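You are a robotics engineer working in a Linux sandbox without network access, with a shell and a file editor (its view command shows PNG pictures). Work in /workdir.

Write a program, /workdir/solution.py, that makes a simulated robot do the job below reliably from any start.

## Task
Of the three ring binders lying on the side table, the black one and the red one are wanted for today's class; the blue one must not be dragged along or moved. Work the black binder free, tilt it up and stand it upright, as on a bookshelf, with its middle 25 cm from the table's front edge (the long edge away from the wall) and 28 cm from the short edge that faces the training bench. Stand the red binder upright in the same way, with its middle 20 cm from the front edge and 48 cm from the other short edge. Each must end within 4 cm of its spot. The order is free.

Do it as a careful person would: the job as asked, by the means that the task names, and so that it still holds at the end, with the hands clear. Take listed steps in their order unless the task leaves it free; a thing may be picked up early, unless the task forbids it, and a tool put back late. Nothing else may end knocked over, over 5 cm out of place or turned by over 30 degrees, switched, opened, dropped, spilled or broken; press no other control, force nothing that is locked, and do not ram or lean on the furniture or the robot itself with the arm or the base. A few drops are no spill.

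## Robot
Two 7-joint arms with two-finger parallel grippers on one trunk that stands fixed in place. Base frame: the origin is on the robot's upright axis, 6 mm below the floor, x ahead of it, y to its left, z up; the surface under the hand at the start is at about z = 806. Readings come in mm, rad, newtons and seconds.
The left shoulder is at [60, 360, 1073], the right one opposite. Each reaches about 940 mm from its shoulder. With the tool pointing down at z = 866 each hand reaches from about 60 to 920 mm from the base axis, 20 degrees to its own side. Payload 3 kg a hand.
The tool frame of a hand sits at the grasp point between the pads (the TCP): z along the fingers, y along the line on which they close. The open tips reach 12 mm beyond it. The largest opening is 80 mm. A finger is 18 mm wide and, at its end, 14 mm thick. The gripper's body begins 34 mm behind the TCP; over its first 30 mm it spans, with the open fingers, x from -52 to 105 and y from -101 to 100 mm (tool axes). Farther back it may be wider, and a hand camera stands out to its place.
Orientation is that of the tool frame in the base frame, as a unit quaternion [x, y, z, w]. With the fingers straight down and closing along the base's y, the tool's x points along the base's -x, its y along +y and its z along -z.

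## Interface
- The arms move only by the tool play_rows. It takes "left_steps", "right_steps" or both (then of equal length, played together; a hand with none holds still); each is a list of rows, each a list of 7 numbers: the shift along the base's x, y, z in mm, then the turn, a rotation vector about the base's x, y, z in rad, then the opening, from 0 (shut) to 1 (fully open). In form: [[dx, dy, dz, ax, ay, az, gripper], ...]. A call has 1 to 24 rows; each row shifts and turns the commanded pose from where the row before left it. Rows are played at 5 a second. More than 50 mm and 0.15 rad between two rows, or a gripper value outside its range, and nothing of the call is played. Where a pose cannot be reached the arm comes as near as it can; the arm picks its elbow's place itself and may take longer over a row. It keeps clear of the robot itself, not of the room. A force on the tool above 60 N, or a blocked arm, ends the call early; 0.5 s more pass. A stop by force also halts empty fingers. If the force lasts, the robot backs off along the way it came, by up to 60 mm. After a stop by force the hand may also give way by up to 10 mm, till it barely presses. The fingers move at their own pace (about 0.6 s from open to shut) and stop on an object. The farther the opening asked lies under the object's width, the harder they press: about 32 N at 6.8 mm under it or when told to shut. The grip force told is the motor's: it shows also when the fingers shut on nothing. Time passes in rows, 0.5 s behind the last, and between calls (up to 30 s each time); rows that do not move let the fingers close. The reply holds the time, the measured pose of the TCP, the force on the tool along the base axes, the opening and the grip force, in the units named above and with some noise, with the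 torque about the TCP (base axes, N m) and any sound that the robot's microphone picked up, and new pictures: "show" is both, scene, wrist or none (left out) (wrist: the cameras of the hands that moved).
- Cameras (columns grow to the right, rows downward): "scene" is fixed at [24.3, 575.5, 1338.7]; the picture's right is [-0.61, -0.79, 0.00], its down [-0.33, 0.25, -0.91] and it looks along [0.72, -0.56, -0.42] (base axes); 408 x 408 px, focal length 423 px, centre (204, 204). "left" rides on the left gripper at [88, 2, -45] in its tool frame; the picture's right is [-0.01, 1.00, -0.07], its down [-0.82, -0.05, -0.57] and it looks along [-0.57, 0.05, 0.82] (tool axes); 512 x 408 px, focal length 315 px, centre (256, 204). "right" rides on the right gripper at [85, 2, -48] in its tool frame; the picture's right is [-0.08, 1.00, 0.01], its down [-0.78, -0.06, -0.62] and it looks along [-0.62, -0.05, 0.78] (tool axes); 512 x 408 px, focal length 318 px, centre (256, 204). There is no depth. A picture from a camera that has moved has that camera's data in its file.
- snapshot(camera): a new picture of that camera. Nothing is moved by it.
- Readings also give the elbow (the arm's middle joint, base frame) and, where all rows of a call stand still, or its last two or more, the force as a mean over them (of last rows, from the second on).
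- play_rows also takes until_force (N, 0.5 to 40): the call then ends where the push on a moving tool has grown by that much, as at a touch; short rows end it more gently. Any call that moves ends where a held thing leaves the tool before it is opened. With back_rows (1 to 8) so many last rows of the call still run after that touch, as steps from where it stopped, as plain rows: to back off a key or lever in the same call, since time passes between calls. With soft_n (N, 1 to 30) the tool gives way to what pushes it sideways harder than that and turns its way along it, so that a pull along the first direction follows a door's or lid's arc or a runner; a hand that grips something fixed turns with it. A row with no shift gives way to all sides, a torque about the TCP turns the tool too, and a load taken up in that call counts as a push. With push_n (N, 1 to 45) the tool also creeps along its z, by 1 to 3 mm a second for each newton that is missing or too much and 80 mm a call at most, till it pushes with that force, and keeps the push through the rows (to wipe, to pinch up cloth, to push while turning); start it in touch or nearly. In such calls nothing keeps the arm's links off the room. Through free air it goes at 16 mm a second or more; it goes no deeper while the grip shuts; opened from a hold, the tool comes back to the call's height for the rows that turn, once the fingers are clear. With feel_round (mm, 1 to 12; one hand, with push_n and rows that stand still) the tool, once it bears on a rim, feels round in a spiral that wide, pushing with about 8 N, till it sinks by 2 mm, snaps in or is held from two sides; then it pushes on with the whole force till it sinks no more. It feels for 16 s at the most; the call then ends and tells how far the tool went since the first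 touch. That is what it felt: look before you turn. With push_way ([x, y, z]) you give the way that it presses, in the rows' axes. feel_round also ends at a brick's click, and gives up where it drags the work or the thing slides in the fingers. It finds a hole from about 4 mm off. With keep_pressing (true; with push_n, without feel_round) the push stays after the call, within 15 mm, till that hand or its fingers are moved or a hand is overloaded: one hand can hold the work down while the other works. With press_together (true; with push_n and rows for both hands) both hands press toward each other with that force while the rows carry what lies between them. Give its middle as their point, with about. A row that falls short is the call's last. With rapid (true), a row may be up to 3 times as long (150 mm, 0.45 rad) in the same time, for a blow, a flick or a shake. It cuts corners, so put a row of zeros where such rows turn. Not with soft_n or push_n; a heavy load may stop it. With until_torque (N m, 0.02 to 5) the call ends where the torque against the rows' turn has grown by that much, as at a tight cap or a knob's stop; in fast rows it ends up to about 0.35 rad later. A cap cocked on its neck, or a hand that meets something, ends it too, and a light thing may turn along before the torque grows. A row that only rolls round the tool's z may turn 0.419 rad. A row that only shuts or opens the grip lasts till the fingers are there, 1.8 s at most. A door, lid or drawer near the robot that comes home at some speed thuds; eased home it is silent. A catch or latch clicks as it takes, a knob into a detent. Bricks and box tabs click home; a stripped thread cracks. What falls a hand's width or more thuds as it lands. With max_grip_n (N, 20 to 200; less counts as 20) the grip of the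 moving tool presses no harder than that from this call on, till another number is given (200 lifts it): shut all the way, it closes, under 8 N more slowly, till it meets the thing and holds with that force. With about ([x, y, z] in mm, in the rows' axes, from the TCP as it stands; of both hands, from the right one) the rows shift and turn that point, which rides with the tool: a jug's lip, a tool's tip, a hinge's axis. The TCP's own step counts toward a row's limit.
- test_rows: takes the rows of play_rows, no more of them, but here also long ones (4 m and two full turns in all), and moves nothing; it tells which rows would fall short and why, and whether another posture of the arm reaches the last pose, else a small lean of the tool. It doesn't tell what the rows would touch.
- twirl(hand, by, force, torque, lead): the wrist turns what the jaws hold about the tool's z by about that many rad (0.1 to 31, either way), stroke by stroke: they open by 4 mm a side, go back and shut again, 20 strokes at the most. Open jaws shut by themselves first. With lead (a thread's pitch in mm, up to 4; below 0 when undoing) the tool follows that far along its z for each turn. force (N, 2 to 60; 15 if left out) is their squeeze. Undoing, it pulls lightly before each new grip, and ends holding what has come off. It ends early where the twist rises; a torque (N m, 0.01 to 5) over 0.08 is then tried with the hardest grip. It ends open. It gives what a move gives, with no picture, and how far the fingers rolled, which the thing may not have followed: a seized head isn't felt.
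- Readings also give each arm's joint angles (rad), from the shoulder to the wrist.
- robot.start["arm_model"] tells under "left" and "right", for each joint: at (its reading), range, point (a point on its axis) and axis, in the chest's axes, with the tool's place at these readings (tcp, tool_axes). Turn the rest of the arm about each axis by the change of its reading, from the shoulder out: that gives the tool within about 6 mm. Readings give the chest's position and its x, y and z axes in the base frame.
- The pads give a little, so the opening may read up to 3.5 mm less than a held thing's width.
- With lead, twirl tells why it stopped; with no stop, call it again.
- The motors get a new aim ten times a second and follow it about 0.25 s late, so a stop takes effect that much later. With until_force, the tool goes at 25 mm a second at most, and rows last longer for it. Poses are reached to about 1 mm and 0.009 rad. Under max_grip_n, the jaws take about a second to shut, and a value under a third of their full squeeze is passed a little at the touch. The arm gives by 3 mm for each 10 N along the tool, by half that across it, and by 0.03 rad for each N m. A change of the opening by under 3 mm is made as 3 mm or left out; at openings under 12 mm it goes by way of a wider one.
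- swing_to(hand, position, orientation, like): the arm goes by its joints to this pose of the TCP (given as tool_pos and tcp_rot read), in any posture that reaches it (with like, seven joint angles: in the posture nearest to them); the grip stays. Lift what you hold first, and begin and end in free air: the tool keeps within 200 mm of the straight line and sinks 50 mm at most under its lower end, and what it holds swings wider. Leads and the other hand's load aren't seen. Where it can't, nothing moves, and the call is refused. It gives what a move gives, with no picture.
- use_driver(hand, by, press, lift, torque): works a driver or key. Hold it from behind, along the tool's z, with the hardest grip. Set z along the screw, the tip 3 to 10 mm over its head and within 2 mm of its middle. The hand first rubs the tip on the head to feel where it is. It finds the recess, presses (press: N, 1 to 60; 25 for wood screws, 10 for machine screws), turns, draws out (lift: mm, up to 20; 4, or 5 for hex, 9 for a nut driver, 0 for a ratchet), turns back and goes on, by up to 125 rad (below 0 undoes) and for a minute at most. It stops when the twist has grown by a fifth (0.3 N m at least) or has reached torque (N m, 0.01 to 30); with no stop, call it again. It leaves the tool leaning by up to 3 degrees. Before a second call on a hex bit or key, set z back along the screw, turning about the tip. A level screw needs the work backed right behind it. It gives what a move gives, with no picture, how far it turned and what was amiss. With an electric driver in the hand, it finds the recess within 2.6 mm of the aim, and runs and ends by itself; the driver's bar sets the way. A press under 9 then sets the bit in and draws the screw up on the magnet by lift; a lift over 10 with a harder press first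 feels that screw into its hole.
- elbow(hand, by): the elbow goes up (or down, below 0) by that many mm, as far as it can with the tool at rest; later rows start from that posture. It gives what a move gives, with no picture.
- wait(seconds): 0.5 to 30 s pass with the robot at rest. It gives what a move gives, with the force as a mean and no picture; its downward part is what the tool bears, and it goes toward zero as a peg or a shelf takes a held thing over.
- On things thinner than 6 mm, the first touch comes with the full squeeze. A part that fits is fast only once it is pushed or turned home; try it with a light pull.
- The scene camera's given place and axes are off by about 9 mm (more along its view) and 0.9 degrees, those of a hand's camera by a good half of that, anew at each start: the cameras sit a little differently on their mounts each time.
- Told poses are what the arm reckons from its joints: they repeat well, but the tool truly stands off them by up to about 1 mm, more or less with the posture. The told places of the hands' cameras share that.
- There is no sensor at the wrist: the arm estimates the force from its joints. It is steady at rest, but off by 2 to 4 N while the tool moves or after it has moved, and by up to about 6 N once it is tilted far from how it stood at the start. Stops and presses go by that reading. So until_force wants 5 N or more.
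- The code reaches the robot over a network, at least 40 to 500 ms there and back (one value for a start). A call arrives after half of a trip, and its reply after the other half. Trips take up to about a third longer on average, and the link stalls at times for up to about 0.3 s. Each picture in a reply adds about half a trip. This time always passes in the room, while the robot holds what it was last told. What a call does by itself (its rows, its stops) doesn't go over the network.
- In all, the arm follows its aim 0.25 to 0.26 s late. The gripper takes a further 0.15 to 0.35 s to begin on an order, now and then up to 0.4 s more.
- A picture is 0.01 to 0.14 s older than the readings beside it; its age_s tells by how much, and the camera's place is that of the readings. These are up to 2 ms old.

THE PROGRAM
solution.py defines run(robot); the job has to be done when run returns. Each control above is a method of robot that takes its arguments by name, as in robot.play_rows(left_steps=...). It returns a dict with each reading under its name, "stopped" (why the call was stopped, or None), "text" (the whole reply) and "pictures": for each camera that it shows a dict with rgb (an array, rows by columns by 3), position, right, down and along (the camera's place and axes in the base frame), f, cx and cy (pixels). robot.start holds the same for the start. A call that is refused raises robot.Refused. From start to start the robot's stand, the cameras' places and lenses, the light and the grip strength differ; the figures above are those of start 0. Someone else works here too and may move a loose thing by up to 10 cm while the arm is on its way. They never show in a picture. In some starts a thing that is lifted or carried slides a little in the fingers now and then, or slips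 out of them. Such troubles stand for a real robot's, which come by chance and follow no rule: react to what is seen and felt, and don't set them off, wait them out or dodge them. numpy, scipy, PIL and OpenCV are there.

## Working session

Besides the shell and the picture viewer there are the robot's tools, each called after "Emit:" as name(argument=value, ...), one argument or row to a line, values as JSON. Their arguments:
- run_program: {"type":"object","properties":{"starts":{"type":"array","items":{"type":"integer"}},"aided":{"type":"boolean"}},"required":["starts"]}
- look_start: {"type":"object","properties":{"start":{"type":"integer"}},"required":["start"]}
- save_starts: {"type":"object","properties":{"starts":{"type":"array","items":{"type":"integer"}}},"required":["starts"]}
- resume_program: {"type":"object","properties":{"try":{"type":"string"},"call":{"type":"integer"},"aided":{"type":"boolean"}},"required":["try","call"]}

Start 0 reads:
t: 0.0
left_tool_pos: [517.6, 285.2, 1170.5]
left_tcp_rot: [0.0, 1.0, 0.0, 0.0]
left_wrist_force: [0.0, 0.0, 0.0]
left_wrist_torque: [0.0, 0.0, 0.0]
left_width: 80.0
left_grip_force: 0.0
left_joint angles: [0.058, -0.307, 0.091, 2.143, 0.028, 1.304, 0.138]
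left_elbow: [42.1, 354.0, 1399.1]
right_tool_pos: [638.9, -158.3, 1101.5]
right_tcp_rot: [0.0, 1.0, 0.0, 0.0]
right_wrist_force: [0.0, 0.0, 0.0]
right_wrist_torque: [0.0, 0.0, 0.0]
right_width: 80.0
right_grip_force: 0.1
right_joint angles: [0.239, 0.178, 0.103, 1.761, -0.019, 1.204, 0.347]
right_elbow: [191.2, -319.0, 1368.8]
chest position: [0.0, -0.1, 1073.1]
chest axes: [[1.0, 0.0001, 0.0], [-0.0001, 1.0, 0.0], [0.0, 0.0, 1.0]]
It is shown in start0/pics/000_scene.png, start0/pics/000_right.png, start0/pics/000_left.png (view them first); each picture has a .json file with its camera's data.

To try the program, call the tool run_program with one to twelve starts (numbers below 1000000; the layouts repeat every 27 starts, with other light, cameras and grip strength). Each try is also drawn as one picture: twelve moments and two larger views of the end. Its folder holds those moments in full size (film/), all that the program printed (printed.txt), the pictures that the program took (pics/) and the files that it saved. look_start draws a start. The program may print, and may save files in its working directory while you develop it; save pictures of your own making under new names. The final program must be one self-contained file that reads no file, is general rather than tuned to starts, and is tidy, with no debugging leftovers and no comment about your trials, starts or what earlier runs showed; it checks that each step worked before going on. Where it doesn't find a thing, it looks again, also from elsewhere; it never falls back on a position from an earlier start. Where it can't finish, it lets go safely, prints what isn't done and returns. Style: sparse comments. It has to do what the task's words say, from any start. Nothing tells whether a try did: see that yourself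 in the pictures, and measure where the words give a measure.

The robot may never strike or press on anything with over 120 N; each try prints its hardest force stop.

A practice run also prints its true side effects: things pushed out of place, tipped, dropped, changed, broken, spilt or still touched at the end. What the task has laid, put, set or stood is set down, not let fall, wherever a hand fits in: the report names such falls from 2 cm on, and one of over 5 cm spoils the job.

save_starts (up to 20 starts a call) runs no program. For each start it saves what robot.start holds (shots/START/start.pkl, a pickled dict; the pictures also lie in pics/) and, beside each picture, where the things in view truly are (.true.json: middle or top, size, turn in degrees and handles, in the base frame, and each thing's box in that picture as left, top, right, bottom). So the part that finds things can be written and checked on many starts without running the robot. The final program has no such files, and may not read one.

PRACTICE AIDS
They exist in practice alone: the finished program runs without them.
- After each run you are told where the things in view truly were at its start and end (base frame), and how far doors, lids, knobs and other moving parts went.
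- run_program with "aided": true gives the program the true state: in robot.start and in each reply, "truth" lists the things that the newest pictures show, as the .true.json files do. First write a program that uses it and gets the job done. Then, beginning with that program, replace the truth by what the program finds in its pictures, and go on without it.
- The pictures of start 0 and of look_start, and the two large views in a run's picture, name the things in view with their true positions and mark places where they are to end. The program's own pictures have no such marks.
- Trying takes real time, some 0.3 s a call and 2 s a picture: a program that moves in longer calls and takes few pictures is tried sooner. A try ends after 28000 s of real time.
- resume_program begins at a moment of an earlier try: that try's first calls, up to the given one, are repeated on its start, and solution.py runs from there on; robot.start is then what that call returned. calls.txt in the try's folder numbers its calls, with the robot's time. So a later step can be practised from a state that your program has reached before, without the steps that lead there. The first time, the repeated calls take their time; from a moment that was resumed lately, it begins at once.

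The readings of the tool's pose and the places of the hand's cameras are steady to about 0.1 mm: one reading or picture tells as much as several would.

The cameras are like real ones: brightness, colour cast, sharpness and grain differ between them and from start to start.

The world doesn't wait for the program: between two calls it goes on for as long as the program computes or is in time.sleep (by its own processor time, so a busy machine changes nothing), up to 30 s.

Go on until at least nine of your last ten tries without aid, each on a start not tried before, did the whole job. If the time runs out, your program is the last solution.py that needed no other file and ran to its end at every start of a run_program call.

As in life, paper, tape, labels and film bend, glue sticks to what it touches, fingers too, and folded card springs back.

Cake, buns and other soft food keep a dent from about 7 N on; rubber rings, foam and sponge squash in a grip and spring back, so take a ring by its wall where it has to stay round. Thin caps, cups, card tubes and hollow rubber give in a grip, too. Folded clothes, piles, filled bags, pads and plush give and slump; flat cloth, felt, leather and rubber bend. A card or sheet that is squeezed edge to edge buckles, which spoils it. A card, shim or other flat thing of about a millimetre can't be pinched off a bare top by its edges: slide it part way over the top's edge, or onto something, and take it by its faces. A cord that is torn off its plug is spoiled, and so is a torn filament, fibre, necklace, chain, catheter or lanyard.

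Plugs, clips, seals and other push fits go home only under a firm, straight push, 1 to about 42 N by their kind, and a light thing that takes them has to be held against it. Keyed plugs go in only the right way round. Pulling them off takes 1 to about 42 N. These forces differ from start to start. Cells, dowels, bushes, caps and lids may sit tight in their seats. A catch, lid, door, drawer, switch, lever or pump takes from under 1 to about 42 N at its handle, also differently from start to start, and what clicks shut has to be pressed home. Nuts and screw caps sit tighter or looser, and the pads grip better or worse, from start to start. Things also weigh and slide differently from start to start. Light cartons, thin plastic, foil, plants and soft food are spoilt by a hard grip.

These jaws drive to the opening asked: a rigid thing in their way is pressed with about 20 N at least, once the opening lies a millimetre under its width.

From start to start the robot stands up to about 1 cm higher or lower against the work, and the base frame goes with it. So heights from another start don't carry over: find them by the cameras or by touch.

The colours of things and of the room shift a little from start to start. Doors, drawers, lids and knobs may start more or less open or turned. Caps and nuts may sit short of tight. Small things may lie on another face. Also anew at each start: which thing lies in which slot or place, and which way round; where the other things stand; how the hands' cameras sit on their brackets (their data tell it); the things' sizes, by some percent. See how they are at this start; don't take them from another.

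```bash
cd /workdir; ls -laR . | head -50; cat start0/pics/*.json; nproc; python3 -V
```

```text
.:
total 16
drwxr-xr-x  4 agent agent 4096 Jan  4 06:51 .
drwxr-xr-x 22 root  root  4096 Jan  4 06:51 ..
drwxr-xr-x  2 agent agent 4096 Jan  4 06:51 pics
drwxr-xr-x  3 agent agent 4096 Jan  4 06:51 start0

./pics:
total 8
drwxr-xr-x 2 agent agent 4096 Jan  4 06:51 .
drwxr-xr-x 4 agent agent 4096 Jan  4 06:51 ..

./start0:
total 12
drwxr-xr-x 3 agent agent 4096 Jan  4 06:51 .
drwxr-xr-x 4 agent agent 4096 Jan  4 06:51 ..
drwxr-xr-x 2 agent agent 4096 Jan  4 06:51 pics

./start0/pics:
total 728
drwxr-xr-x 2 agent agent   4096 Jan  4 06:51 .
drwxr-xr-x 3 agent agent   4096 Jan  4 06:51 ..
-rw-r--r-- 1 agent agent    195 Jan  1  1970 000_left.json
-rw-r--r-- 1 agent agent 214315 Jan  1  1970 000_left.png
-rw-r--r-- 1 agent agent    198 Jan  1  1970 000_right.json
-rw-r--r-- 1 agent agent 258178 Jan  1  1970 000_right.png
-rw-r--r-- 1 agent agent    196 Jan  1  1970 000_scene.json
-rw-r--r-- 1 agent agent 241761 Jan  1  1970 000_scene.png
{"position": [429.8, 286.7, 1215.4], "right": [0.0146, 0.9976, 0.0684], "down": [0.8195, -0.0512, 0.5708], "along": [0.5729, 0.0478, -0.8183], "f": 314.7, "cx": 256.0, "cy": 204.0, "age_s": 0.02}{"position": [553.4, -156.9, 1148.7], "right": [0.0767, 0.9971, -0.0057], "down": [0.7803, -0.0564, 0.6228], "along": [0.6206, -0.0522, -0.7824], "f": 318.4, "cx": 256.0, "cy": 204.0, "age_s": 0.02}{"position": [24.3, 575.5, 1338.7], "right": [-0.6108, -0.7918, 0.0], "down": [-0.3297, 0.2543, -0.9092], "along": [0.7199, -0.5553, -0.4164], "f": 423.4, "cx": 204.0, "cy": 204.0, "age_s": 0.099}2
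Python 3.13.15
```

View /workdir/start0/pics/000_scene.png

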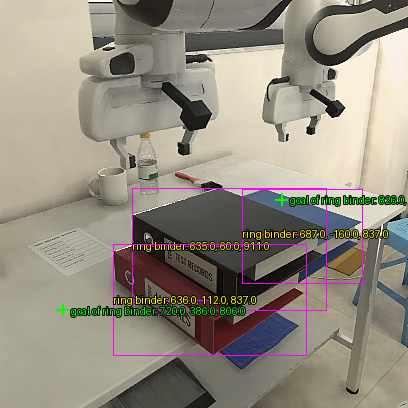

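View /workdir/start0/pics/000_right.png

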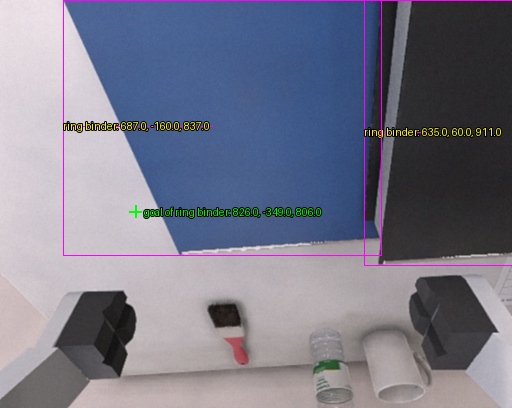

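View /workdir/start0/pics/000_left.png

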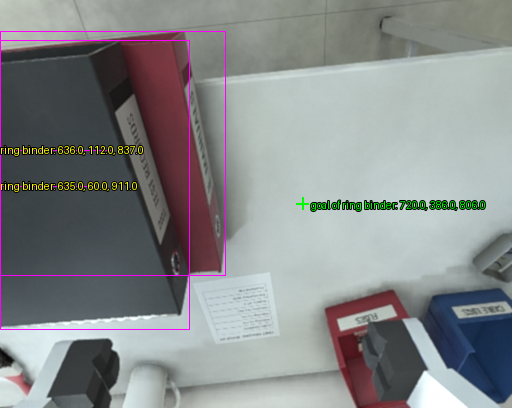

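Emit:
save_starts(
  starts=[0,1,2,3,4,5,6,7,8,9,10,11,12,13,14,15,16,17,18,19],
)

```text
shots/0: start.pkl, pics/000_scene.true.json, pics/000_right.true.json, pics/000_left.true.json
shots/1: start.pkl, pics/000_scene.true.json, pics/000_right.true.json, pics/000_left.true.json
shots/2: start.pkl, pics/000_scene.true.json, pics/000_right.true.json, pics/000_left.true.json
shots/3: start.pkl, pics/000_scene.true.json, pics/000_right.true.json, pics/000_left.true.json
shots/4: start.pkl, pics/000_scene.true.json, pics/000_right.true.json, pics/000_left.true.json
shots/5: start.pkl, pics/000_scene.true.json, pics/000_right.true.json, pics/000_left.true.json
shots/6: start.pkl, pics/000_scene.true.json, pics/000_right.true.json, pics/000_left.true.json
shots/7: start.pkl, pics/000_scene.true.json, pics/000_right.true.json, pics/000_left.true.json
shots/8: start.pkl, pics/000_scene.true.json, pics/000_right.true.json, pics/000_left.true.json
shots/9: start.pkl, pics/000_scene.true.json, pics/000_right.true.json, pics/000_left.true.json
shots/10: start.pkl, pics/000_scene.true.json, pics/000_right.true.json, pics/000_left.true.json
shots/11: start.pkl, pics/000_scene.true.json, pics/000_right.true.json, pics/000_left.true.json
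shots/12: start.pkl, pics/000_scene.true.json, pics/000_right.true.json, pics/000_left.true.json
shots/13: start.pkl, pics/000_scene.true.json, pics/000_right.true.json, pics/000_left.true.json
shots/14: start.pkl, pics/000_scene.true.json, pics/000_right.true.json, pics/000_left.true.json
shots/15: start.pkl, pics/000_scene.true.json, pics/000_right.true.json, pics/000_left.true.json
shots/16: start.pkl, pics/000_scene.true.json, pics/000_right.true.json, pics/000_left.true.json
shots/17: start.pkl, pics/000_scene.true.json, pics/000_right.true.json, pics/000_left.true.json
shots/18: start.pkl, pics/000_scene.true.json, pics/000_right.true.json, pics/000_left.true.json
shots/19: start.pkl, pics/000_scene.true.json, pics/000_right.true.json, pics/000_left.true.json
```

```bash
cd /workdir; ls -R shots | head -30; for f in shots/0/pics/*.true.json; do echo $f; cat $f; echo; done
```

```text
shots:
0
1
10
11
12
13
14
15
16
17
18
19
2
3
4
5
6
7
8
9

shots/0:
pics
start.pkl

shots/0/pics:
000_left.json
000_left.png
000_left.true.json
shots/0/pics/000_left.true.json
{"time_s": 0.0, "things": [{"name": "ring binder", "centre": [635.0, 60.0, 911.0], "size": [75.0, 263.0, 319.0], "yaw": 94.0, "tilt": 90, "foot_top_z": [869.0, 953.0], "box": [0, 40, 189, 329]}, {"name": "ring binder", "centre": [636.0, 112.0, 837.0], "size": [75.0, 263.0, 319.0], "yaw": 94.0, "tilt": 90, "foot_top_z": [794.0, 880.0], "box": [0, 31, 225, 275]}, {"name": "ring binder", "centre": [687.0, -160.0, 837.0], "size": [75.0, 263.0, 319.0], "yaw": 94.0, "tilt": 90, "foot_top_z": [794.0, 880.0]}]}
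shots/0/pics/000_right.true.json
{"time_s": 0.0, "things": [{"name": "ring binder", "centre": [635.0, 60.0, 911.0], "size": [75.0, 263.0, 319.0], "yaw": 94.0, "tilt": 90, "foot_top_z": [869.0, 953.0], "box": [364, 0, 512, 265]}, {"name": "ring binder", "centre": [636.0, 112.0, 837.0], "size": [75.0, 263.0, 319.0], "yaw": 94.0, "tilt": 90, "foot_top_z": [794.0, 880.0]}, {"name": "ring binder", "centre": [687.0, -160.0, 837.0], "size": [75.0, 263.0, 319.0], "yaw": 94.0, "tilt": 90, "foot_top_z": [794.0, 880.0], "box": [63, 0, 381, 255]}]}
shots/0/pics/000_scene.true.json
{"time_s": 0.0, "things": [{"name": "ring binder", "centre": [635.0, 60.0, 911.0], "size": [75.0, 263.0, 319.0], "yaw": 94.0, "tilt": 90, "foot_top_z": [869.0, 953.0], "box": [132, 188, 326, 310]}, {"name": "ring binder", "centre": [636.0, 112.0, 837.0], "size": [75.0, 263.0, 319.0], "yaw": 94.0, "tilt": 90, "foot_top_z": [794.0, 880.0], "box": [113, 244, 306, 355]}, {"name": "ring binder", "centre": [687.0, -160.0, 837.0], "size": [75.0, 263.0, 319.0], "yaw": 94.0, "tilt": 90, "foot_top_z": [794.0, 880.0], "box": [242, 189, 362, 283]}]}
```

Emit:
save_starts(
  starts=[20,21,22,23,24,25,26],
)

```text
shots/20: start.pkl, pics/000_scene.true.json, pics/000_right.true.json, pics/000_left.true.json
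shots/21: start.pkl, pics/000_scene.true.json, pics/000_right.true.json, pics/000_left.true.json
shots/22: start.pkl, pics/000_scene.true.json, pics/000_right.true.json, pics/000_left.true.json
shots/23: start.pkl, pics/000_scene.true.json, pics/000_right.true.json, pics/000_left.true.json
shots/24: start.pkl, pics/000_scene.true.json, pics/000_right.true.json, pics/000_left.true.json
shots/25: start.pkl, pics/000_scene.true.json, pics/000_right.true.json, pics/000_left.true.json
shots/26: start.pkl, pics/000_scene.true.json, pics/000_right.true.json, pics/000_left.true.json
```

```bash
cd /workdir; cat > show.py <<'E'
import pickle, json, numpy as np
from PIL import Image
for s in range(27):
    d=pickle.load(open(f'shots/{s}/start.pkl','rb'))
    t=json.load(open(f'shots/{s}/pics/000_scene.true.json'))
    print(s, d['left_tool_pos'], d['right_tool_pos'], d['pictures']['scene']['position'], d['pictures']['scene']['along'])
    for th in t['things']: print('   ',{k:v for k,v in th.items() if k!='box'})
d=pickle.load(open(f'shots/0/start.pkl','rb'))
for k,v in d.items():
    if k!='pictures': print(k,v)
for cam in ['scene','left','right']:
  for b in range(3):
    ims=[pickle.load(open(f'shots/{s}/start.pkl','rb'))['pictures'][cam]['rgb'] for s in range(b*9,b*9+9)]
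    Image.fromarray(np.vstack([np.hstack(ims[i*3:i*3+3]) for i in range(3)])).save(f'/tmp/m_{cam}{b}.png')
E
python3 show.py
```

```text
0 [517.6, 285.2, 1170.5] [638.9, -158.3, 1101.5] [  24.3  575.5 1338.7] [ 0.7199 -0.5553 -0.4164]
    {'name': 'ring binder', 'centre': [635.0, 60.0, 911.0], 'size': [75.0, 263.0, 319.0], 'yaw': 94.0, 'tilt': 90, 'foot_top_z': [869.0, 953.0]}
    {'name': 'ring binder', 'centre': [636.0, 112.0, 837.0], 'size': [75.0, 263.0, 319.0], 'yaw': 94.0, 'tilt': 90, 'foot_top_z': [794.0, 880.0]}
    {'name': 'ring binder', 'centre': [687.0, -160.0, 837.0], 'size': [75.0, 263.0, 319.0], 'yaw': 94.0, 'tilt': 90, 'foot_top_z': [794.0, 880.0]}
1 [568.5, 249.8, 1109.3] [507.5, -195.3, 1102.4] [ 172.4  700.2 1232.9] [ 0.622  -0.7142 -0.3209]
    {'name': 'ring binder', 'centre': [694.0, 71.0, 906.0], 'size': [73.0, 275.0, 330.0], 'yaw': 89.0, 'tilt': 90, 'foot_top_z': [865.0, 947.0]}
    {'name': 'ring binder', 'centre': [669.0, 123.0, 834.0], 'size': [73.0, 275.0, 330.0], 'yaw': 89.0, 'tilt': 90, 'foot_top_z': [792.0, 876.0]}
    {'name': 'ring binder', 'centre': [690.0, -159.0, 834.0], 'size': [73.0, 275.0, 330.0], 'yaw': 89.0, 'tilt': 90, 'foot_top_z': [792.0, 876.0]}
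2 [527.6, 308.7, 1127.2] [642.6, -110.1, 1109.5] [-257.   805.4 1420.2] [ 0.753  -0.5514 -0.359 ]
    {'name': 'ring binder', 'centre': [672.0, 80.0, 910.0], 'size': [76.0, 273.0, 309.0], 'yaw': 93.0, 'tilt': 90, 'foot_top_z': [869.0, 950.0]}
    {'name': 'ring binder', 'centre': [667.0, 186.0, 835.0], 'size': [76.0, 273.0, 309.0], 'yaw': 93.0, 'tilt': 90, 'foot_top_z': [792.0, 879.0]}
    {'name': 'ring binder', 'centre': [681.0, -107.0, 835.0], 'size': [76.0, 273.0, 309.0], 'yaw': 93.0, 'tilt': 90, 'foot_top_z': [792.0, 879.0]}
3 [448.6, 293.8, 1105.0] [506.9, -148.4, 1122.2] [ 735.8  160.6 1855. ] [-0.0884 -0.0731 -0.9934]
    {'name': 'ring binder', 'centre': [628.0, 112.0, 900.0], 'size': [75.0, 272.0, 330.0], 'yaw': 94.0, 'tilt': 90, 'foot_top_z': [860.0, 940.0]}
    {'name': 'side table top', 'top': [905.0, 231.0, 794.0], 'size': [720.0, 1440.0], 'yaw': -176.0}
    {'name': 'ring binder', 'centre': [630.0, 219.0, 826.0], 'size': [75.0, 272.0, 330.0], 'yaw': 94.0, 'tilt': 90, 'foot_top_z': [782.0, 869.0]}
    {'name': 'ring binder', 'centre': [676.0, -59.0, 826.0], 'size': [75.0, 272.0, 330.0], 'yaw': 94.0, 'tilt': 90, 'foot_top_z': [782.0, 869.0]}
4 [526.2, 174.3, 1137.5] [449.8, -268.6, 1160.7] [1287.8 -328.7 1517.4] [-0.7041  0.2951 -0.6459]
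    {'name': 'ring binder', 'centre': [658.0, -130.0, 908.0], 'size': [78.0, 285.0, 318.0], 'yaw': 85.0, 'tilt': 90, 'foot_top_z': [857.0, 959.0]}
    {'name': 'side table top', 'top': [952.0, 18.0, 798.0], 'size': [720.0, 1440.0], 'yaw': 175.0}
    {'name': 'ring binder', 'centre': [675.0, 54.0, 831.0], 'size': [78.0, 285.0, 318.0], 'yaw': 85.0, 'tilt': 90, 'foot_top_z': [786.0, 876.0]}
    {'name': 'ring binder', 'centre': [648.0, -235.0, 831.0], 'size': [78.0, 285.0, 318.0], 'yaw': 85.0, 'tilt': 90, 'foot_top_z': [786.0, 876.0]}
5 [623.6, 261.5, 1071.8] [617.1, -248.5, 1120.8] [ 605.4 -154.9 1860.2] [ 0.186   0.1784 -0.9662]
    {'name': 'ring binder', 'centre': [691.0, -14.0, 902.0], 'size': [77.0, 280.0, 330.0], 'yaw': 88.0, 'tilt': 90, 'foot_top_z': [861.0, 942.0]}
    {'name': 'side table top', 'top': [979.0, 77.0, 793.0], 'size': [720.0, 1440.0], 'yaw': 178.0}
    {'name': 'ring binder', 'centre': [704.0, 97.0, 825.0], 'size': [77.0, 280.0, 330.0], 'yaw': 88.0, 'tilt': 90, 'foot_top_z': [781.0, 870.0]}
    {'name': 'ring binder', 'centre': [723.0, -186.0, 825.0], 'size': [77.0, 280.0, 330.0], 'yaw': 89.0, 'tilt': 90, 'foot_top_z': [781.0, 870.0]}
6 [554.1, 354.4, 1081.9] [604.4, -120.9, 1154.1] [ 121.7  767.9 1261.2] [ 0.6478 -0.6809 -0.3417]
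    {'name': 'ring binder', 'centre': [668.0, 180.0, 907.0], 'size': [73.0, 296.0, 303.0], 'yaw': 96.0, 'tilt': 90, 'foot_top_z': [866.0, 948.0]}
    {'name': 'ring binder', 'centre': [628.0, 226.0, 834.0], 'size': [73.0, 296.0, 303.0], 'yaw': 96.0, 'tilt': 90, 'foot_top_z': [792.0, 877.0]}
    {'name': 'ring binder', 'centre': [663.0, -84.0, 834.0], 'size': [73.0, 296.0, 303.0], 'yaw': 96.0, 'tilt': 90, 'foot_top_z': [792.0, 877.0]}
7 [613.3, 306.0, 1073.6] [660.6, -130.4, 1074.9] [ 918.4  198.1 2191.9] [-0.2353 -0.1095 -0.9657]
    {'name': 'ring binder', 'centre': [652.0, 9.0, 904.0], 'size': [78.0, 285.0, 318.0], 'yaw': 97.0, 'tilt': 90, 'foot_top_z': [853.0, 955.0]}
    {'name': 'side table top', 'top': [913.0, 218.0, 795.0], 'size': [720.0, 1440.0], 'yaw': -173.0}
    {'name': 'ring binder', 'centre': [635.0, 194.0, 828.0], 'size': [78.0, 285.0, 318.0], 'yaw': 97.0, 'tilt': 90, 'foot_top_z': [783.0, 873.0]}
    {'name': 'ring binder', 'centre': [669.0, -92.0, 828.0], 'size': [78.0, 285.0, 318.0], 'yaw': 97.0, 'tilt': 90, 'foot_top_z': [783.0, 873.0]}
8 [571.7, 296.8, 1099.4] [576.3, -167.0, 1111.6] [1048.2  337.6 1697.1] [-0.4015 -0.3157 -0.8597]
    {'name': 'ring binder', 'centre': [669.0, 88.0, 894.0], 'size': [72.0, 282.0, 323.0], 'yaw': 90.0, 'tilt': 90, 'foot_top_z': [853.0, 934.0]}
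    {'name': 'side table top', 'top': [951.0, 141.0, 791.0], 'size': [720.0, 1440.0], 'yaw': -180.0}
    {'name': 'ring binder', 'centre': [675.0, 142.0, 822.0], 'size': [72.0, 282.0, 323.0], 'yaw': 90.0, 'tilt': 90, 'foot_top_z': [780.0, 864.0]}
    {'name': 'ring binder', 'centre': [716.0, -148.0, 822.0], 'size': [72.0, 282.0, 323.0], 'yaw': 90.0, 'tilt': 90, 'foot_top_z': [780.0, 864.0]}
9 [633.3, 195.8, 1116.9] [610.8, -226.5, 1091.2] [1191.3  334.8 1544.4] [-0.6009 -0.385  -0.7005]
    {'name': 'ring binder', 'centre': [646.0, 16.0, 915.0], 'size': [80.0, 275.0, 324.0], 'yaw': 84.0, 'tilt': 90, 'foot_top_z': [870.0, 959.0]}
    {'name': 'side table top', 'top': [932.0, 33.0, 802.0], 'size': [720.0, 1440.0], 'yaw': 174.0}
    {'name': 'ring binder', 'centre': [656.0, 64.0, 836.0], 'size': [80.0, 275.0, 324.0], 'yaw': 84.0, 'tilt': 90, 'foot_top_z': [790.0, 882.0]}
    {'name': 'ring binder', 'centre': [665.0, -227.0, 836.0], 'size': [80.0, 275.0, 324.0], 'yaw': 84.0, 'tilt': 90, 'foot_top_z': [790.0, 882.0]}
10 [591.4, 198.5, 1105.4] [555.3, -271.6, 1152.8] [1222.9  607.8 1142. ] [-0.6777 -0.6907 -0.2523]
    {'name': 'ring binder', 'centre': [684.0, 29.0, 898.0], 'size': [73.0, 294.0, 328.0], 'yaw': 85.0, 'tilt': 90, 'foot_top_z': [857.0, 938.0]}
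    {'name': 'side table top', 'top': [971.0, 49.0, 795.0], 'size': [720.0, 1440.0], 'yaw': 175.0}
    {'name': 'ring binder', 'centre': [697.0, 84.0, 826.0], 'size': [73.0, 294.0, 328.0], 'yaw': 85.0, 'tilt': 90, 'foot_top_z': [784.0, 868.0]}
    {'name': 'ring binder', 'centre': [706.0, -216.0, 826.0], 'size': [73.0, 294.0, 328.0], 'yaw': 85.0, 'tilt': 90, 'foot_top_z': [784.0, 868.0]}
11 [495.9, 236.5, 1099.3] [600.4, -239.6, 1139.0] [ 444.9  174.3 1867.2] [ 0.2372 -0.0735 -0.9687]
    {'name': 'ring binder', 'centre': [631.0, -16.0, 905.0], 'size': [78.0, 285.0, 318.0], 'yaw': 93.0, 'tilt': 90, 'foot_top_z': [854.0, 956.0]}
    {'name': 'side table top', 'top': [900.0, 173.0, 796.0], 'size': [720.0, 1440.0], 'yaw': -177.0}
    {'name': 'ring binder', 'centre': [621.0, 167.0, 828.0], 'size': [78.0, 285.0, 318.0], 'yaw': 93.0, 'tilt': 90, 'foot_top_z': [784.0, 873.0]}
    {'name': 'ring binder', 'centre': [636.0, -121.0, 828.0], 'size': [78.0, 285.0, 318.0], 'yaw': 93.0, 'tilt': 90, 'foot_top_z': [784.0, 873.0]}
12 [467.5, 306.8, 1124.7] [508.4, -210.0, 1158.5] [ 879.7  -54.1 1840.9] [-0.2516  0.1196 -0.9604]
    {'name': 'ring binder', 'centre': [649.0, -20.0, 912.0], 'size': [78.0, 285.0, 318.0], 'yaw': 92.0, 'tilt': 90, 'foot_top_z': [861.0, 963.0]}
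    {'name': 'side table top', 'top': [922.0, 163.0, 802.0], 'size': [720.0, 1440.0], 'yaw': -178.0}
    {'name': 'ring binder', 'centre': [643.0, 164.0, 835.0], 'size': [78.0, 285.0, 318.0], 'yaw': 92.0, 'tilt': 90, 'foot_top_z': [790.0, 880.0]}
    {'name': 'ring binder', 'centre': [653.0, -125.0, 835.0], 'size': [78.0, 285.0, 318.0], 'yaw': 92.0, 'tilt': 90, 'foot_top_z': [790.0, 880.0]}
13 [583.0, 240.0, 1151.8] [521.3, -323.5, 1140.8] [ 428.4   98.4 1875.8] [ 0.2486 -0.1151 -0.9617]
    {'name': 'ring binder', 'centre': [618.0, -130.0, 919.0], 'size': [78.0, 285.0, 318.0], 'yaw': 84.0, 'tilt': 90, 'foot_top_z': [868.0, 969.0]}
    {'name': 'side table top', 'top': [914.0, 14.0, 809.0], 'size': [720.0, 1440.0], 'yaw': 174.0}
    {'name': 'ring binder', 'centre': [638.0, 55.0, 842.0], 'size': [78.0, 285.0, 318.0], 'yaw': 84.0, 'tilt': 90, 'foot_top_z': [797.0, 887.0]}
    {'name': 'ring binder', 'centre': [607.0, -233.0, 842.0], 'size': [78.0, 285.0, 318.0], 'yaw': 84.0, 'tilt': 90, 'foot_top_z': [797.0, 887.0]}
14 [555.5, 271.5, 1149.7] [599.0, -272.4, 1161.3] [ 866.4   57.8 1842.6] [-0.267  -0.0779 -0.9605]
    {'name': 'ring binder', 'centre': [636.0, 25.0, 914.0], 'size': [76.0, 281.0, 330.0], 'yaw': 86.0, 'tilt': 90, 'foot_top_z': [874.0, 955.0]}
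    {'name': 'side table top', 'top': [928.0, 104.0, 807.0], 'size': [720.0, 1440.0], 'yaw': 176.0}
    {'name': 'ring binder', 'centre': [654.0, 136.0, 839.0], 'size': [76.0, 281.0, 330.0], 'yaw': 86.0, 'tilt': 90, 'foot_top_z': [795.0, 883.0]}
    {'name': 'ring binder', 'centre': [659.0, -149.0, 839.0], 'size': [76.0, 281.0, 330.0], 'yaw': 86.0, 'tilt': 90, 'foot_top_z': [795.0, 883.0]}
15 [558.6, 338.0, 1119.6] [594.9, -146.5, 1132.5] [ 683.4  272.  2227.5] [-0.0123 -0.128  -0.9917]
    {'name': 'ring binder', 'centre': [645.0, -9.0, 919.0], 'size': [78.0, 285.0, 318.0], 'yaw': 93.0, 'tilt': 90, 'foot_top_z': [868.0, 970.0]}
    {'name': 'side table top', 'top': [916.0, 179.0, 810.0], 'size': [720.0, 1440.0], 'yaw': -177.0}
    {'name': 'ring binder', 'centre': [637.0, 178.0, 843.0], 'size': [78.0, 285.0, 318.0], 'yaw': 93.0, 'tilt': 90, 'foot_top_z': [798.0, 888.0]}
    {'name': 'ring binder', 'centre': [651.0, -113.0, 843.0], 'size': [78.0, 285.0, 318.0], 'yaw': 93.0, 'tilt': 90, 'foot_top_z': [798.0, 888.0]}
16 [489.0, 201.7, 1083.6] [570.2, -131.3, 1150.5] [1166.2  507.6 1987.7] [-0.3907 -0.3718 -0.8421]
    {'name': 'ring binder', 'centre': [667.0, 79.0, 904.0], 'size': [74.0, 278.0, 322.0], 'yaw': 86.0, 'tilt': 90, 'foot_top_z': [863.0, 946.0]}
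    {'name': 'side table top', 'top': [951.0, 111.0, 800.0], 'size': [720.0, 1440.0], 'yaw': 176.0}
    {'name': 'ring binder', 'centre': [676.0, 131.0, 832.0], 'size': [74.0, 278.0, 322.0], 'yaw': 86.0, 'tilt': 90, 'foot_top_z': [789.0, 874.0]}
    {'name': 'ring binder', 'centre': [697.0, -161.0, 832.0], 'size': [74.0, 278.0, 322.0], 'yaw': 86.0, 'tilt': 90, 'foot_top_z': [789.0, 874.0]}
17 [594.8, 202.4, 1119.6] [592.4, -235.1, 1169.8] [1194.5  545.2 1326.4] [-0.6357 -0.6123 -0.4701]
    {'name': 'ring binder', 'centre': [658.0, -36.0, 907.0], 'size': [81.0, 296.0, 330.0], 'yaw': 85.0, 'tilt': 90, 'foot_top_z': [864.0, 950.0]}
    {'name': 'side table top', 'top': [951.0, 32.0, 793.0], 'size': [720.0, 1440.0], 'yaw': 174.0}
    {'name': 'ring binder', 'centre': [679.0, 70.0, 827.0], 'size': [81.0, 296.0, 330.0], 'yaw': 84.0, 'tilt': 90, 'foot_top_z': [780.0, 874.0]}
    {'name': 'ring binder', 'centre': [684.0, -230.0, 827.0], 'size': [81.0, 296.0, 330.0], 'yaw': 84.0, 'tilt': 90, 'foot_top_z': [780.0, 874.0]}
18 [511.8, 166.2, 1095.6] [562.9, -320.7, 1068.4] [1148.1  584.5 1307. ] [-0.5825 -0.6623 -0.4712]
    {'name': 'ring binder', 'centre': [672.0, 4.0, 903.0], 'size': [79.0, 268.0, 323.0], 'yaw': 84.0, 'tilt': 90, 'foot_top_z': [859.0, 948.0]}
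    {'name': 'side table top', 'top': [958.0, 19.0, 791.0], 'size': [720.0, 1440.0], 'yaw': 174.0}
    {'name': 'ring binder', 'centre': [683.0, 53.0, 825.0], 'size': [79.0, 268.0, 323.0], 'yaw': 84.0, 'tilt': 90, 'foot_top_z': [779.0, 871.0]}
    {'name': 'ring binder', 'centre': [683.0, -223.0, 825.0], 'size': [79.0, 268.0, 323.0], 'yaw': 84.0, 'tilt': 90, 'foot_top_z': [779.0, 871.0]}
19 [537.9, 306.8, 1070.2] [548.8, -137.3, 1126.8] [ 937.7  116.9 2185.6] [-0.2764 -0.0759 -0.958 ]
    {'name': 'ring binder', 'centre': [629.0, -22.0, 909.0], 'size': [78.0, 285.0, 318.0], 'yaw': 93.0, 'tilt': 90, 'foot_top_z': [858.0, 960.0]}
    {'name': 'side table top', 'top': [901.0, 168.0, 800.0], 'size': [720.0, 1440.0], 'yaw': -178.0}
    {'name': 'ring binder', 'centre': [622.0, 166.0, 833.0], 'size': [78.0, 285.0, 318.0], 'yaw': 92.0, 'tilt': 90, 'foot_top_z': [788.0, 878.0]}
    {'name': 'ring binder', 'centre': [634.0, -124.0, 833.0], 'size': [78.0, 285.0, 318.0], 'yaw': 92.0, 'tilt': 90, 'foot_top_z': [788.0, 878.0]}
20 [462.9, 278.9, 1114.3] [537.2, -148.7, 1114.8] [ -20.8  589.3 1225.5] [ 0.7767 -0.5465 -0.3132]
    {'name': 'ring binder', 'centre': [676.0, 117.0, 909.0], 'size': [74.0, 288.0, 318.0], 'yaw': 91.0, 'tilt': 90, 'foot_top_z': [868.0, 951.0]}
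    {'name': 'ring binder', 'centre': [641.0, 164.0, 836.0], 'size': [74.0, 288.0, 318.0], 'yaw': 91.0, 'tilt': 90, 'foot_top_z': [793.0, 879.0]}
    {'name': 'ring binder', 'centre': [645.0, -127.0, 836.0], 'size': [74.0, 288.0, 318.0], 'yaw': 91.0, 'tilt': 90, 'foot_top_z': [793.0, 879.0]}
21 [584.2, 174.6, 1102.0] [491.6, -196.7, 1107.0] [ 913.7    5.8 1832.9] [-0.3429 -0.0928 -0.9348]
    {'name': 'ring binder', 'centre': [619.0, -129.0, 915.0], 'size': [78.0, 285.0, 318.0], 'yaw': 84.0, 'tilt': 90, 'foot_top_z': [864.0, 966.0]}
    {'name': 'side table top', 'top': [915.0, 15.0, 806.0], 'size': [720.0, 1440.0], 'yaw': 174.0}
    {'name': 'ring binder', 'centre': [639.0, 56.0, 839.0], 'size': [78.0, 285.0, 318.0], 'yaw': 84.0, 'tilt': 90, 'foot_top_z': [794.0, 884.0]}
    {'name': 'ring binder', 'centre': [609.0, -233.0, 839.0], 'size': [78.0, 285.0, 318.0], 'yaw': 84.0, 'tilt': 90, 'foot_top_z': [794.0, 884.0]}
22 [512.5, 269.5, 1124.9] [598.5, -183.0, 1070.5] [1096.1  513.4 1527.7] [-0.4968 -0.4936 -0.7138]
    {'name': 'ring binder', 'centre': [674.0, 78.0, 909.0], 'size': [76.0, 296.0, 330.0], 'yaw': 86.0, 'tilt': 90, 'foot_top_z': [866.0, 952.0]}
    {'name': 'side table top', 'top': [926.0, 101.0, 801.0], 'size': [720.0, 1440.0], 'yaw': 176.0}
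    {'name': 'ring binder', 'centre': [653.0, 132.0, 833.0], 'size': [76.0, 296.0, 330.0], 'yaw': 86.0, 'tilt': 90, 'foot_top_z': [789.0, 877.0]}
    {'name': 'ring binder', 'centre': [666.0, -168.0, 833.0], 'size': [76.0, 296.0, 330.0], 'yaw': 86.0, 'tilt': 90, 'foot_top_z': [789.0, 877.0]}
23 [577.1, 322.8, 1069.9] [512.2, -132.0, 1126.4] [ 575.2 -256.5 1826.2] [ 0.1303  0.3292 -0.9352]
    {'name': 'ring binder', 'centre': [667.0, -3.0, 909.0], 'size': [78.0, 285.0, 318.0], 'yaw': 93.0, 'tilt': 90, 'foot_top_z': [858.0, 960.0]}
    {'name': 'side table top', 'top': [939.0, 183.0, 799.0], 'size': [720.0, 1440.0], 'yaw': -178.0}
    {'name': 'ring binder', 'centre': [659.0, 183.0, 832.0], 'size': [78.0, 285.0, 318.0], 'yaw': 92.0, 'tilt': 90, 'foot_top_z': [787.0, 877.0]}
    {'name': 'ring binder', 'centre': [672.0, -107.0, 832.0], 'size': [78.0, 285.0, 318.0], 'yaw': 92.0, 'tilt': 90, 'foot_top_z': [787.0, 877.0]}
24 [539.7, 256.6, 1099.8] [525.3, -174.7, 1116.3] [1101.2  676.1 1310.5] [-0.5455 -0.7034 -0.4557]
    {'name': 'ring binder', 'centre': [656.0, 18.0, 919.0], 'size': [80.0, 294.0, 330.0], 'yaw': 86.0, 'tilt': 90, 'foot_top_z': [876.0, 962.0]}
    {'name': 'side table top', 'top': [946.0, 98.0, 806.0], 'size': [720.0, 1440.0], 'yaw': 176.0}
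    {'name': 'ring binder', 'centre': [672.0, 124.0, 840.0], 'size': [80.0, 294.0, 330.0], 'yaw': 86.0, 'tilt': 90, 'foot_top_z': [794.0, 886.0]}
    {'name': 'ring binder', 'centre': [689.0, -176.0, 840.0], 'size': [80.0, 294.0, 330.0], 'yaw': 86.0, 'tilt': 90, 'foot_top_z': [794.0, 886.0]}
25 [551.7, 285.0, 1165.5] [557.9, -208.0, 1119.2] [ 544.7   84.1 1881.8] [ 0.1972  0.0367 -0.9797]
    {'name': 'ring binder', 'centre': [667.0, 11.0, 906.0], 'size': [78.0, 285.0, 318.0], 'yaw': 93.0, 'tilt': 90, 'foot_top_z': [855.0, 957.0]}
    {'name': 'side table top', 'top': [936.0, 200.0, 797.0], 'size': [720.0, 1440.0], 'yaw': -177.0}
    {'name': 'ring binder', 'centre': [656.0, 196.0, 830.0], 'size': [78.0, 285.0, 318.0], 'yaw': 93.0, 'tilt': 90, 'foot_top_z': [785.0, 875.0]}
    {'name': 'ring binder', 'centre': [673.0, -95.0, 830.0], 'size': [78.0, 285.0, 318.0], 'yaw': 93.0, 'tilt': 90, 'foot_top_z': [785.0, 875.0]}
26 [476.2, 228.5, 1136.2] [576.7, -258.0, 1149.6] [ 364.9   77.3 1837. ] [ 0.3302 -0.038  -0.9432]
    {'name': 'ring binder', 'centre': [659.0, -65.0, 902.0], 'size': [78.0, 285.0, 318.0], 'yaw': 85.0, 'tilt': 90, 'foot_top_z': [851.0, 953.0]}
    {'name': 'side table top', 'top': [951.0, 87.0, 793.0], 'size': [720.0, 1440.0], 'yaw': 175.0}
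    {'name': 'ring binder', 'centre': [674.0, 121.0, 825.0], 'size': [78.0, 285.0, 318.0], 'yaw': 85.0, 'tilt': 90, 'foot_top_z': [781.0, 870.0]}
    {'name': 'ring binder', 'centre': [650.0, -169.0, 825.0], 'size': [78.0, 285.0, 318.0], 'yaw': 85.0, 'tilt': 90, 'foot_top_z': [781.0, 870.0]}
stopped None
text t: 0.0
left_tool_pos: [517.6, 285.2, 1170.5]
left_tcp_rot: [0.0, 1.0, 0.0, 0.0]
left_wrist_force: [0.0, 0.0, 0.0]
left_wrist_torque: [0.0, 0.0, 0.0]
left_width: 80.0
left_grip_force: 0.0
left_joint angles: [0.058, -0.307, 0.091, 2.143, 0.028, 1.304, 0.138]
left_elbow: [42.1, 354.0, 1399.1]
right_tool_pos: [638.9, -158.3, 1101.5]
right_tcp_rot: [0.0, 1.0, 0.0, 0.0]
right_wrist_force: [0.0, 0.0, 0.0]
right_wrist_torque: [0.0, 0.0, 0.0]
right_width: 80.0
right_grip_force: 0.1
right_joint angles: [0.239, 0.178, 0.103, 1.761, -0.019, 1.204, 0.347]
right_elbow: [191.2, -319.0, 1368.8]
chest position: [0.0, -0.1, 1073.1]
chest axes: [[1.0, 0.0001, 0.0], [-0.0001, 1.0, 0.0], [0.0, 0.0, 1.0]]
t 0.0
left_tool_pos [517.6, 285.2, 1170.5]
left_tcp_rot [0.0, 1.0, 0.0, 0.0]
left_wrist_force [0.0, 0.0, 0.0]
left_wrist_torque [0.0, 0.0, 0.0]
left_width 80.0
left_grip_force 0.0
left_joint angles [0.058, -0.307, 0.091, 2.143, 0.028, 1.304, 0.138]
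left_elbow [42.1, 354.0, 1399.1]
right_tool_pos [638.9, -158.3, 1101.5]
right_tcp_rot [0.0, 1.0, 0.0, 0.0]
right_wrist_force [0.0, 0.0, 0.0]
right_wrist_torque [0.0, 0.0, 0.0]
right_width 80.0
right_grip_force 0.1
right_joint angles [0.239, 0.178, 0.103, 1.761, -0.019, 1.204, 0.347]
right_elbow [191.2, -319.0, 1368.8]
chest position [0.0, -0.1, 1073.1]
chest axes [[1.0, 0.0001, 0.0], [-0.0001, 1.0, 0.0], [0.0, 0.0, 1.0]]
arm_model {'left': {'at': [0.05812, -0.30718, 0.09111, 2.14361, 0.02845, 1.30446, 0.13771], 'range': [[-2.86234, 2.86234], [-1.72788, 1.72788], [-2.86234, 2.86234], [0.10472, 3.03687], [-2.86234, 2.86234], [-0.57596, 3.12414], [-3.64774, 2.07694]], 'point': [[60.0, 360.0, 0.0], [60.0, 360.0, 0.0], [-35.4, 365.6, 301.2], [42.3, 353.5, 326.1], [430.5, 297.4, 304.4], [430.5, 297.4, 304.4], [517.6, 285.4, 197.4]], 'axis': [[0.0, 0.0, -1.0], [0.0581, 0.9983, 0.0], [0.3019, -0.0176, -0.9532], [0.1445, 0.9891, 0.0275], [-0.9555, 0.1322, 0.2635], [0.1371, 0.9906, 0.0001], [0.0004, -0.0001, 1.0]], 'slides': [False, False, False, False, False, False, False], 'tcp': [517.6, 285.4, 97.4], 'tool_axes': [[-1.0, -0.0002, 0.0004], [-0.0002, 1.0, 0.0001], [-0.0004, 0.0001, -1.0]]}, 'right': {'at': [0.23963, 0.17837, 0.1028, 1.76069, -0.01937, 1.20375, 0.34784], 'range': [[-2.86234, 2.86234], [-1.72788, 1.72788], [-2.86234, 2.86234], [0.10472, 3.03687], [-2.86234, 2.86234], [-0.57596, 3.12414], [-3.64774, 2.07694]], 'point': [[60.0, -360.0, 0.0], [60.0, -360.0, 0.0], [114.4, -346.7, 311.0], [190.9, -319.3, 296.4], [556.2, -188.6, 235.5], [556.2, -188.6, 235.5], [638.9, -158.6, 128.5]], 'axis': [[0.0, 0.0, 1.0], [-0.2374, 0.9714, 0.0], [0.1723, 0.0421, 0.9841], [-0.3341, 0.9423, 0.0182], [0.8775, 0.3181, -0.3591], [-0.3407, 0.9402, 0.0001], [-0.0003, 0.0, -1.0]], 'slides':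 [False, False, False, False, False, False, False], 'tcp': [638.9, -158.6, 28.5], 'tool_axes': [[-1.0, 0.0002, 0.0003], [0.0002, 1.0, 0.0], [-0.0003, 0.0, -1.0]]}}
```

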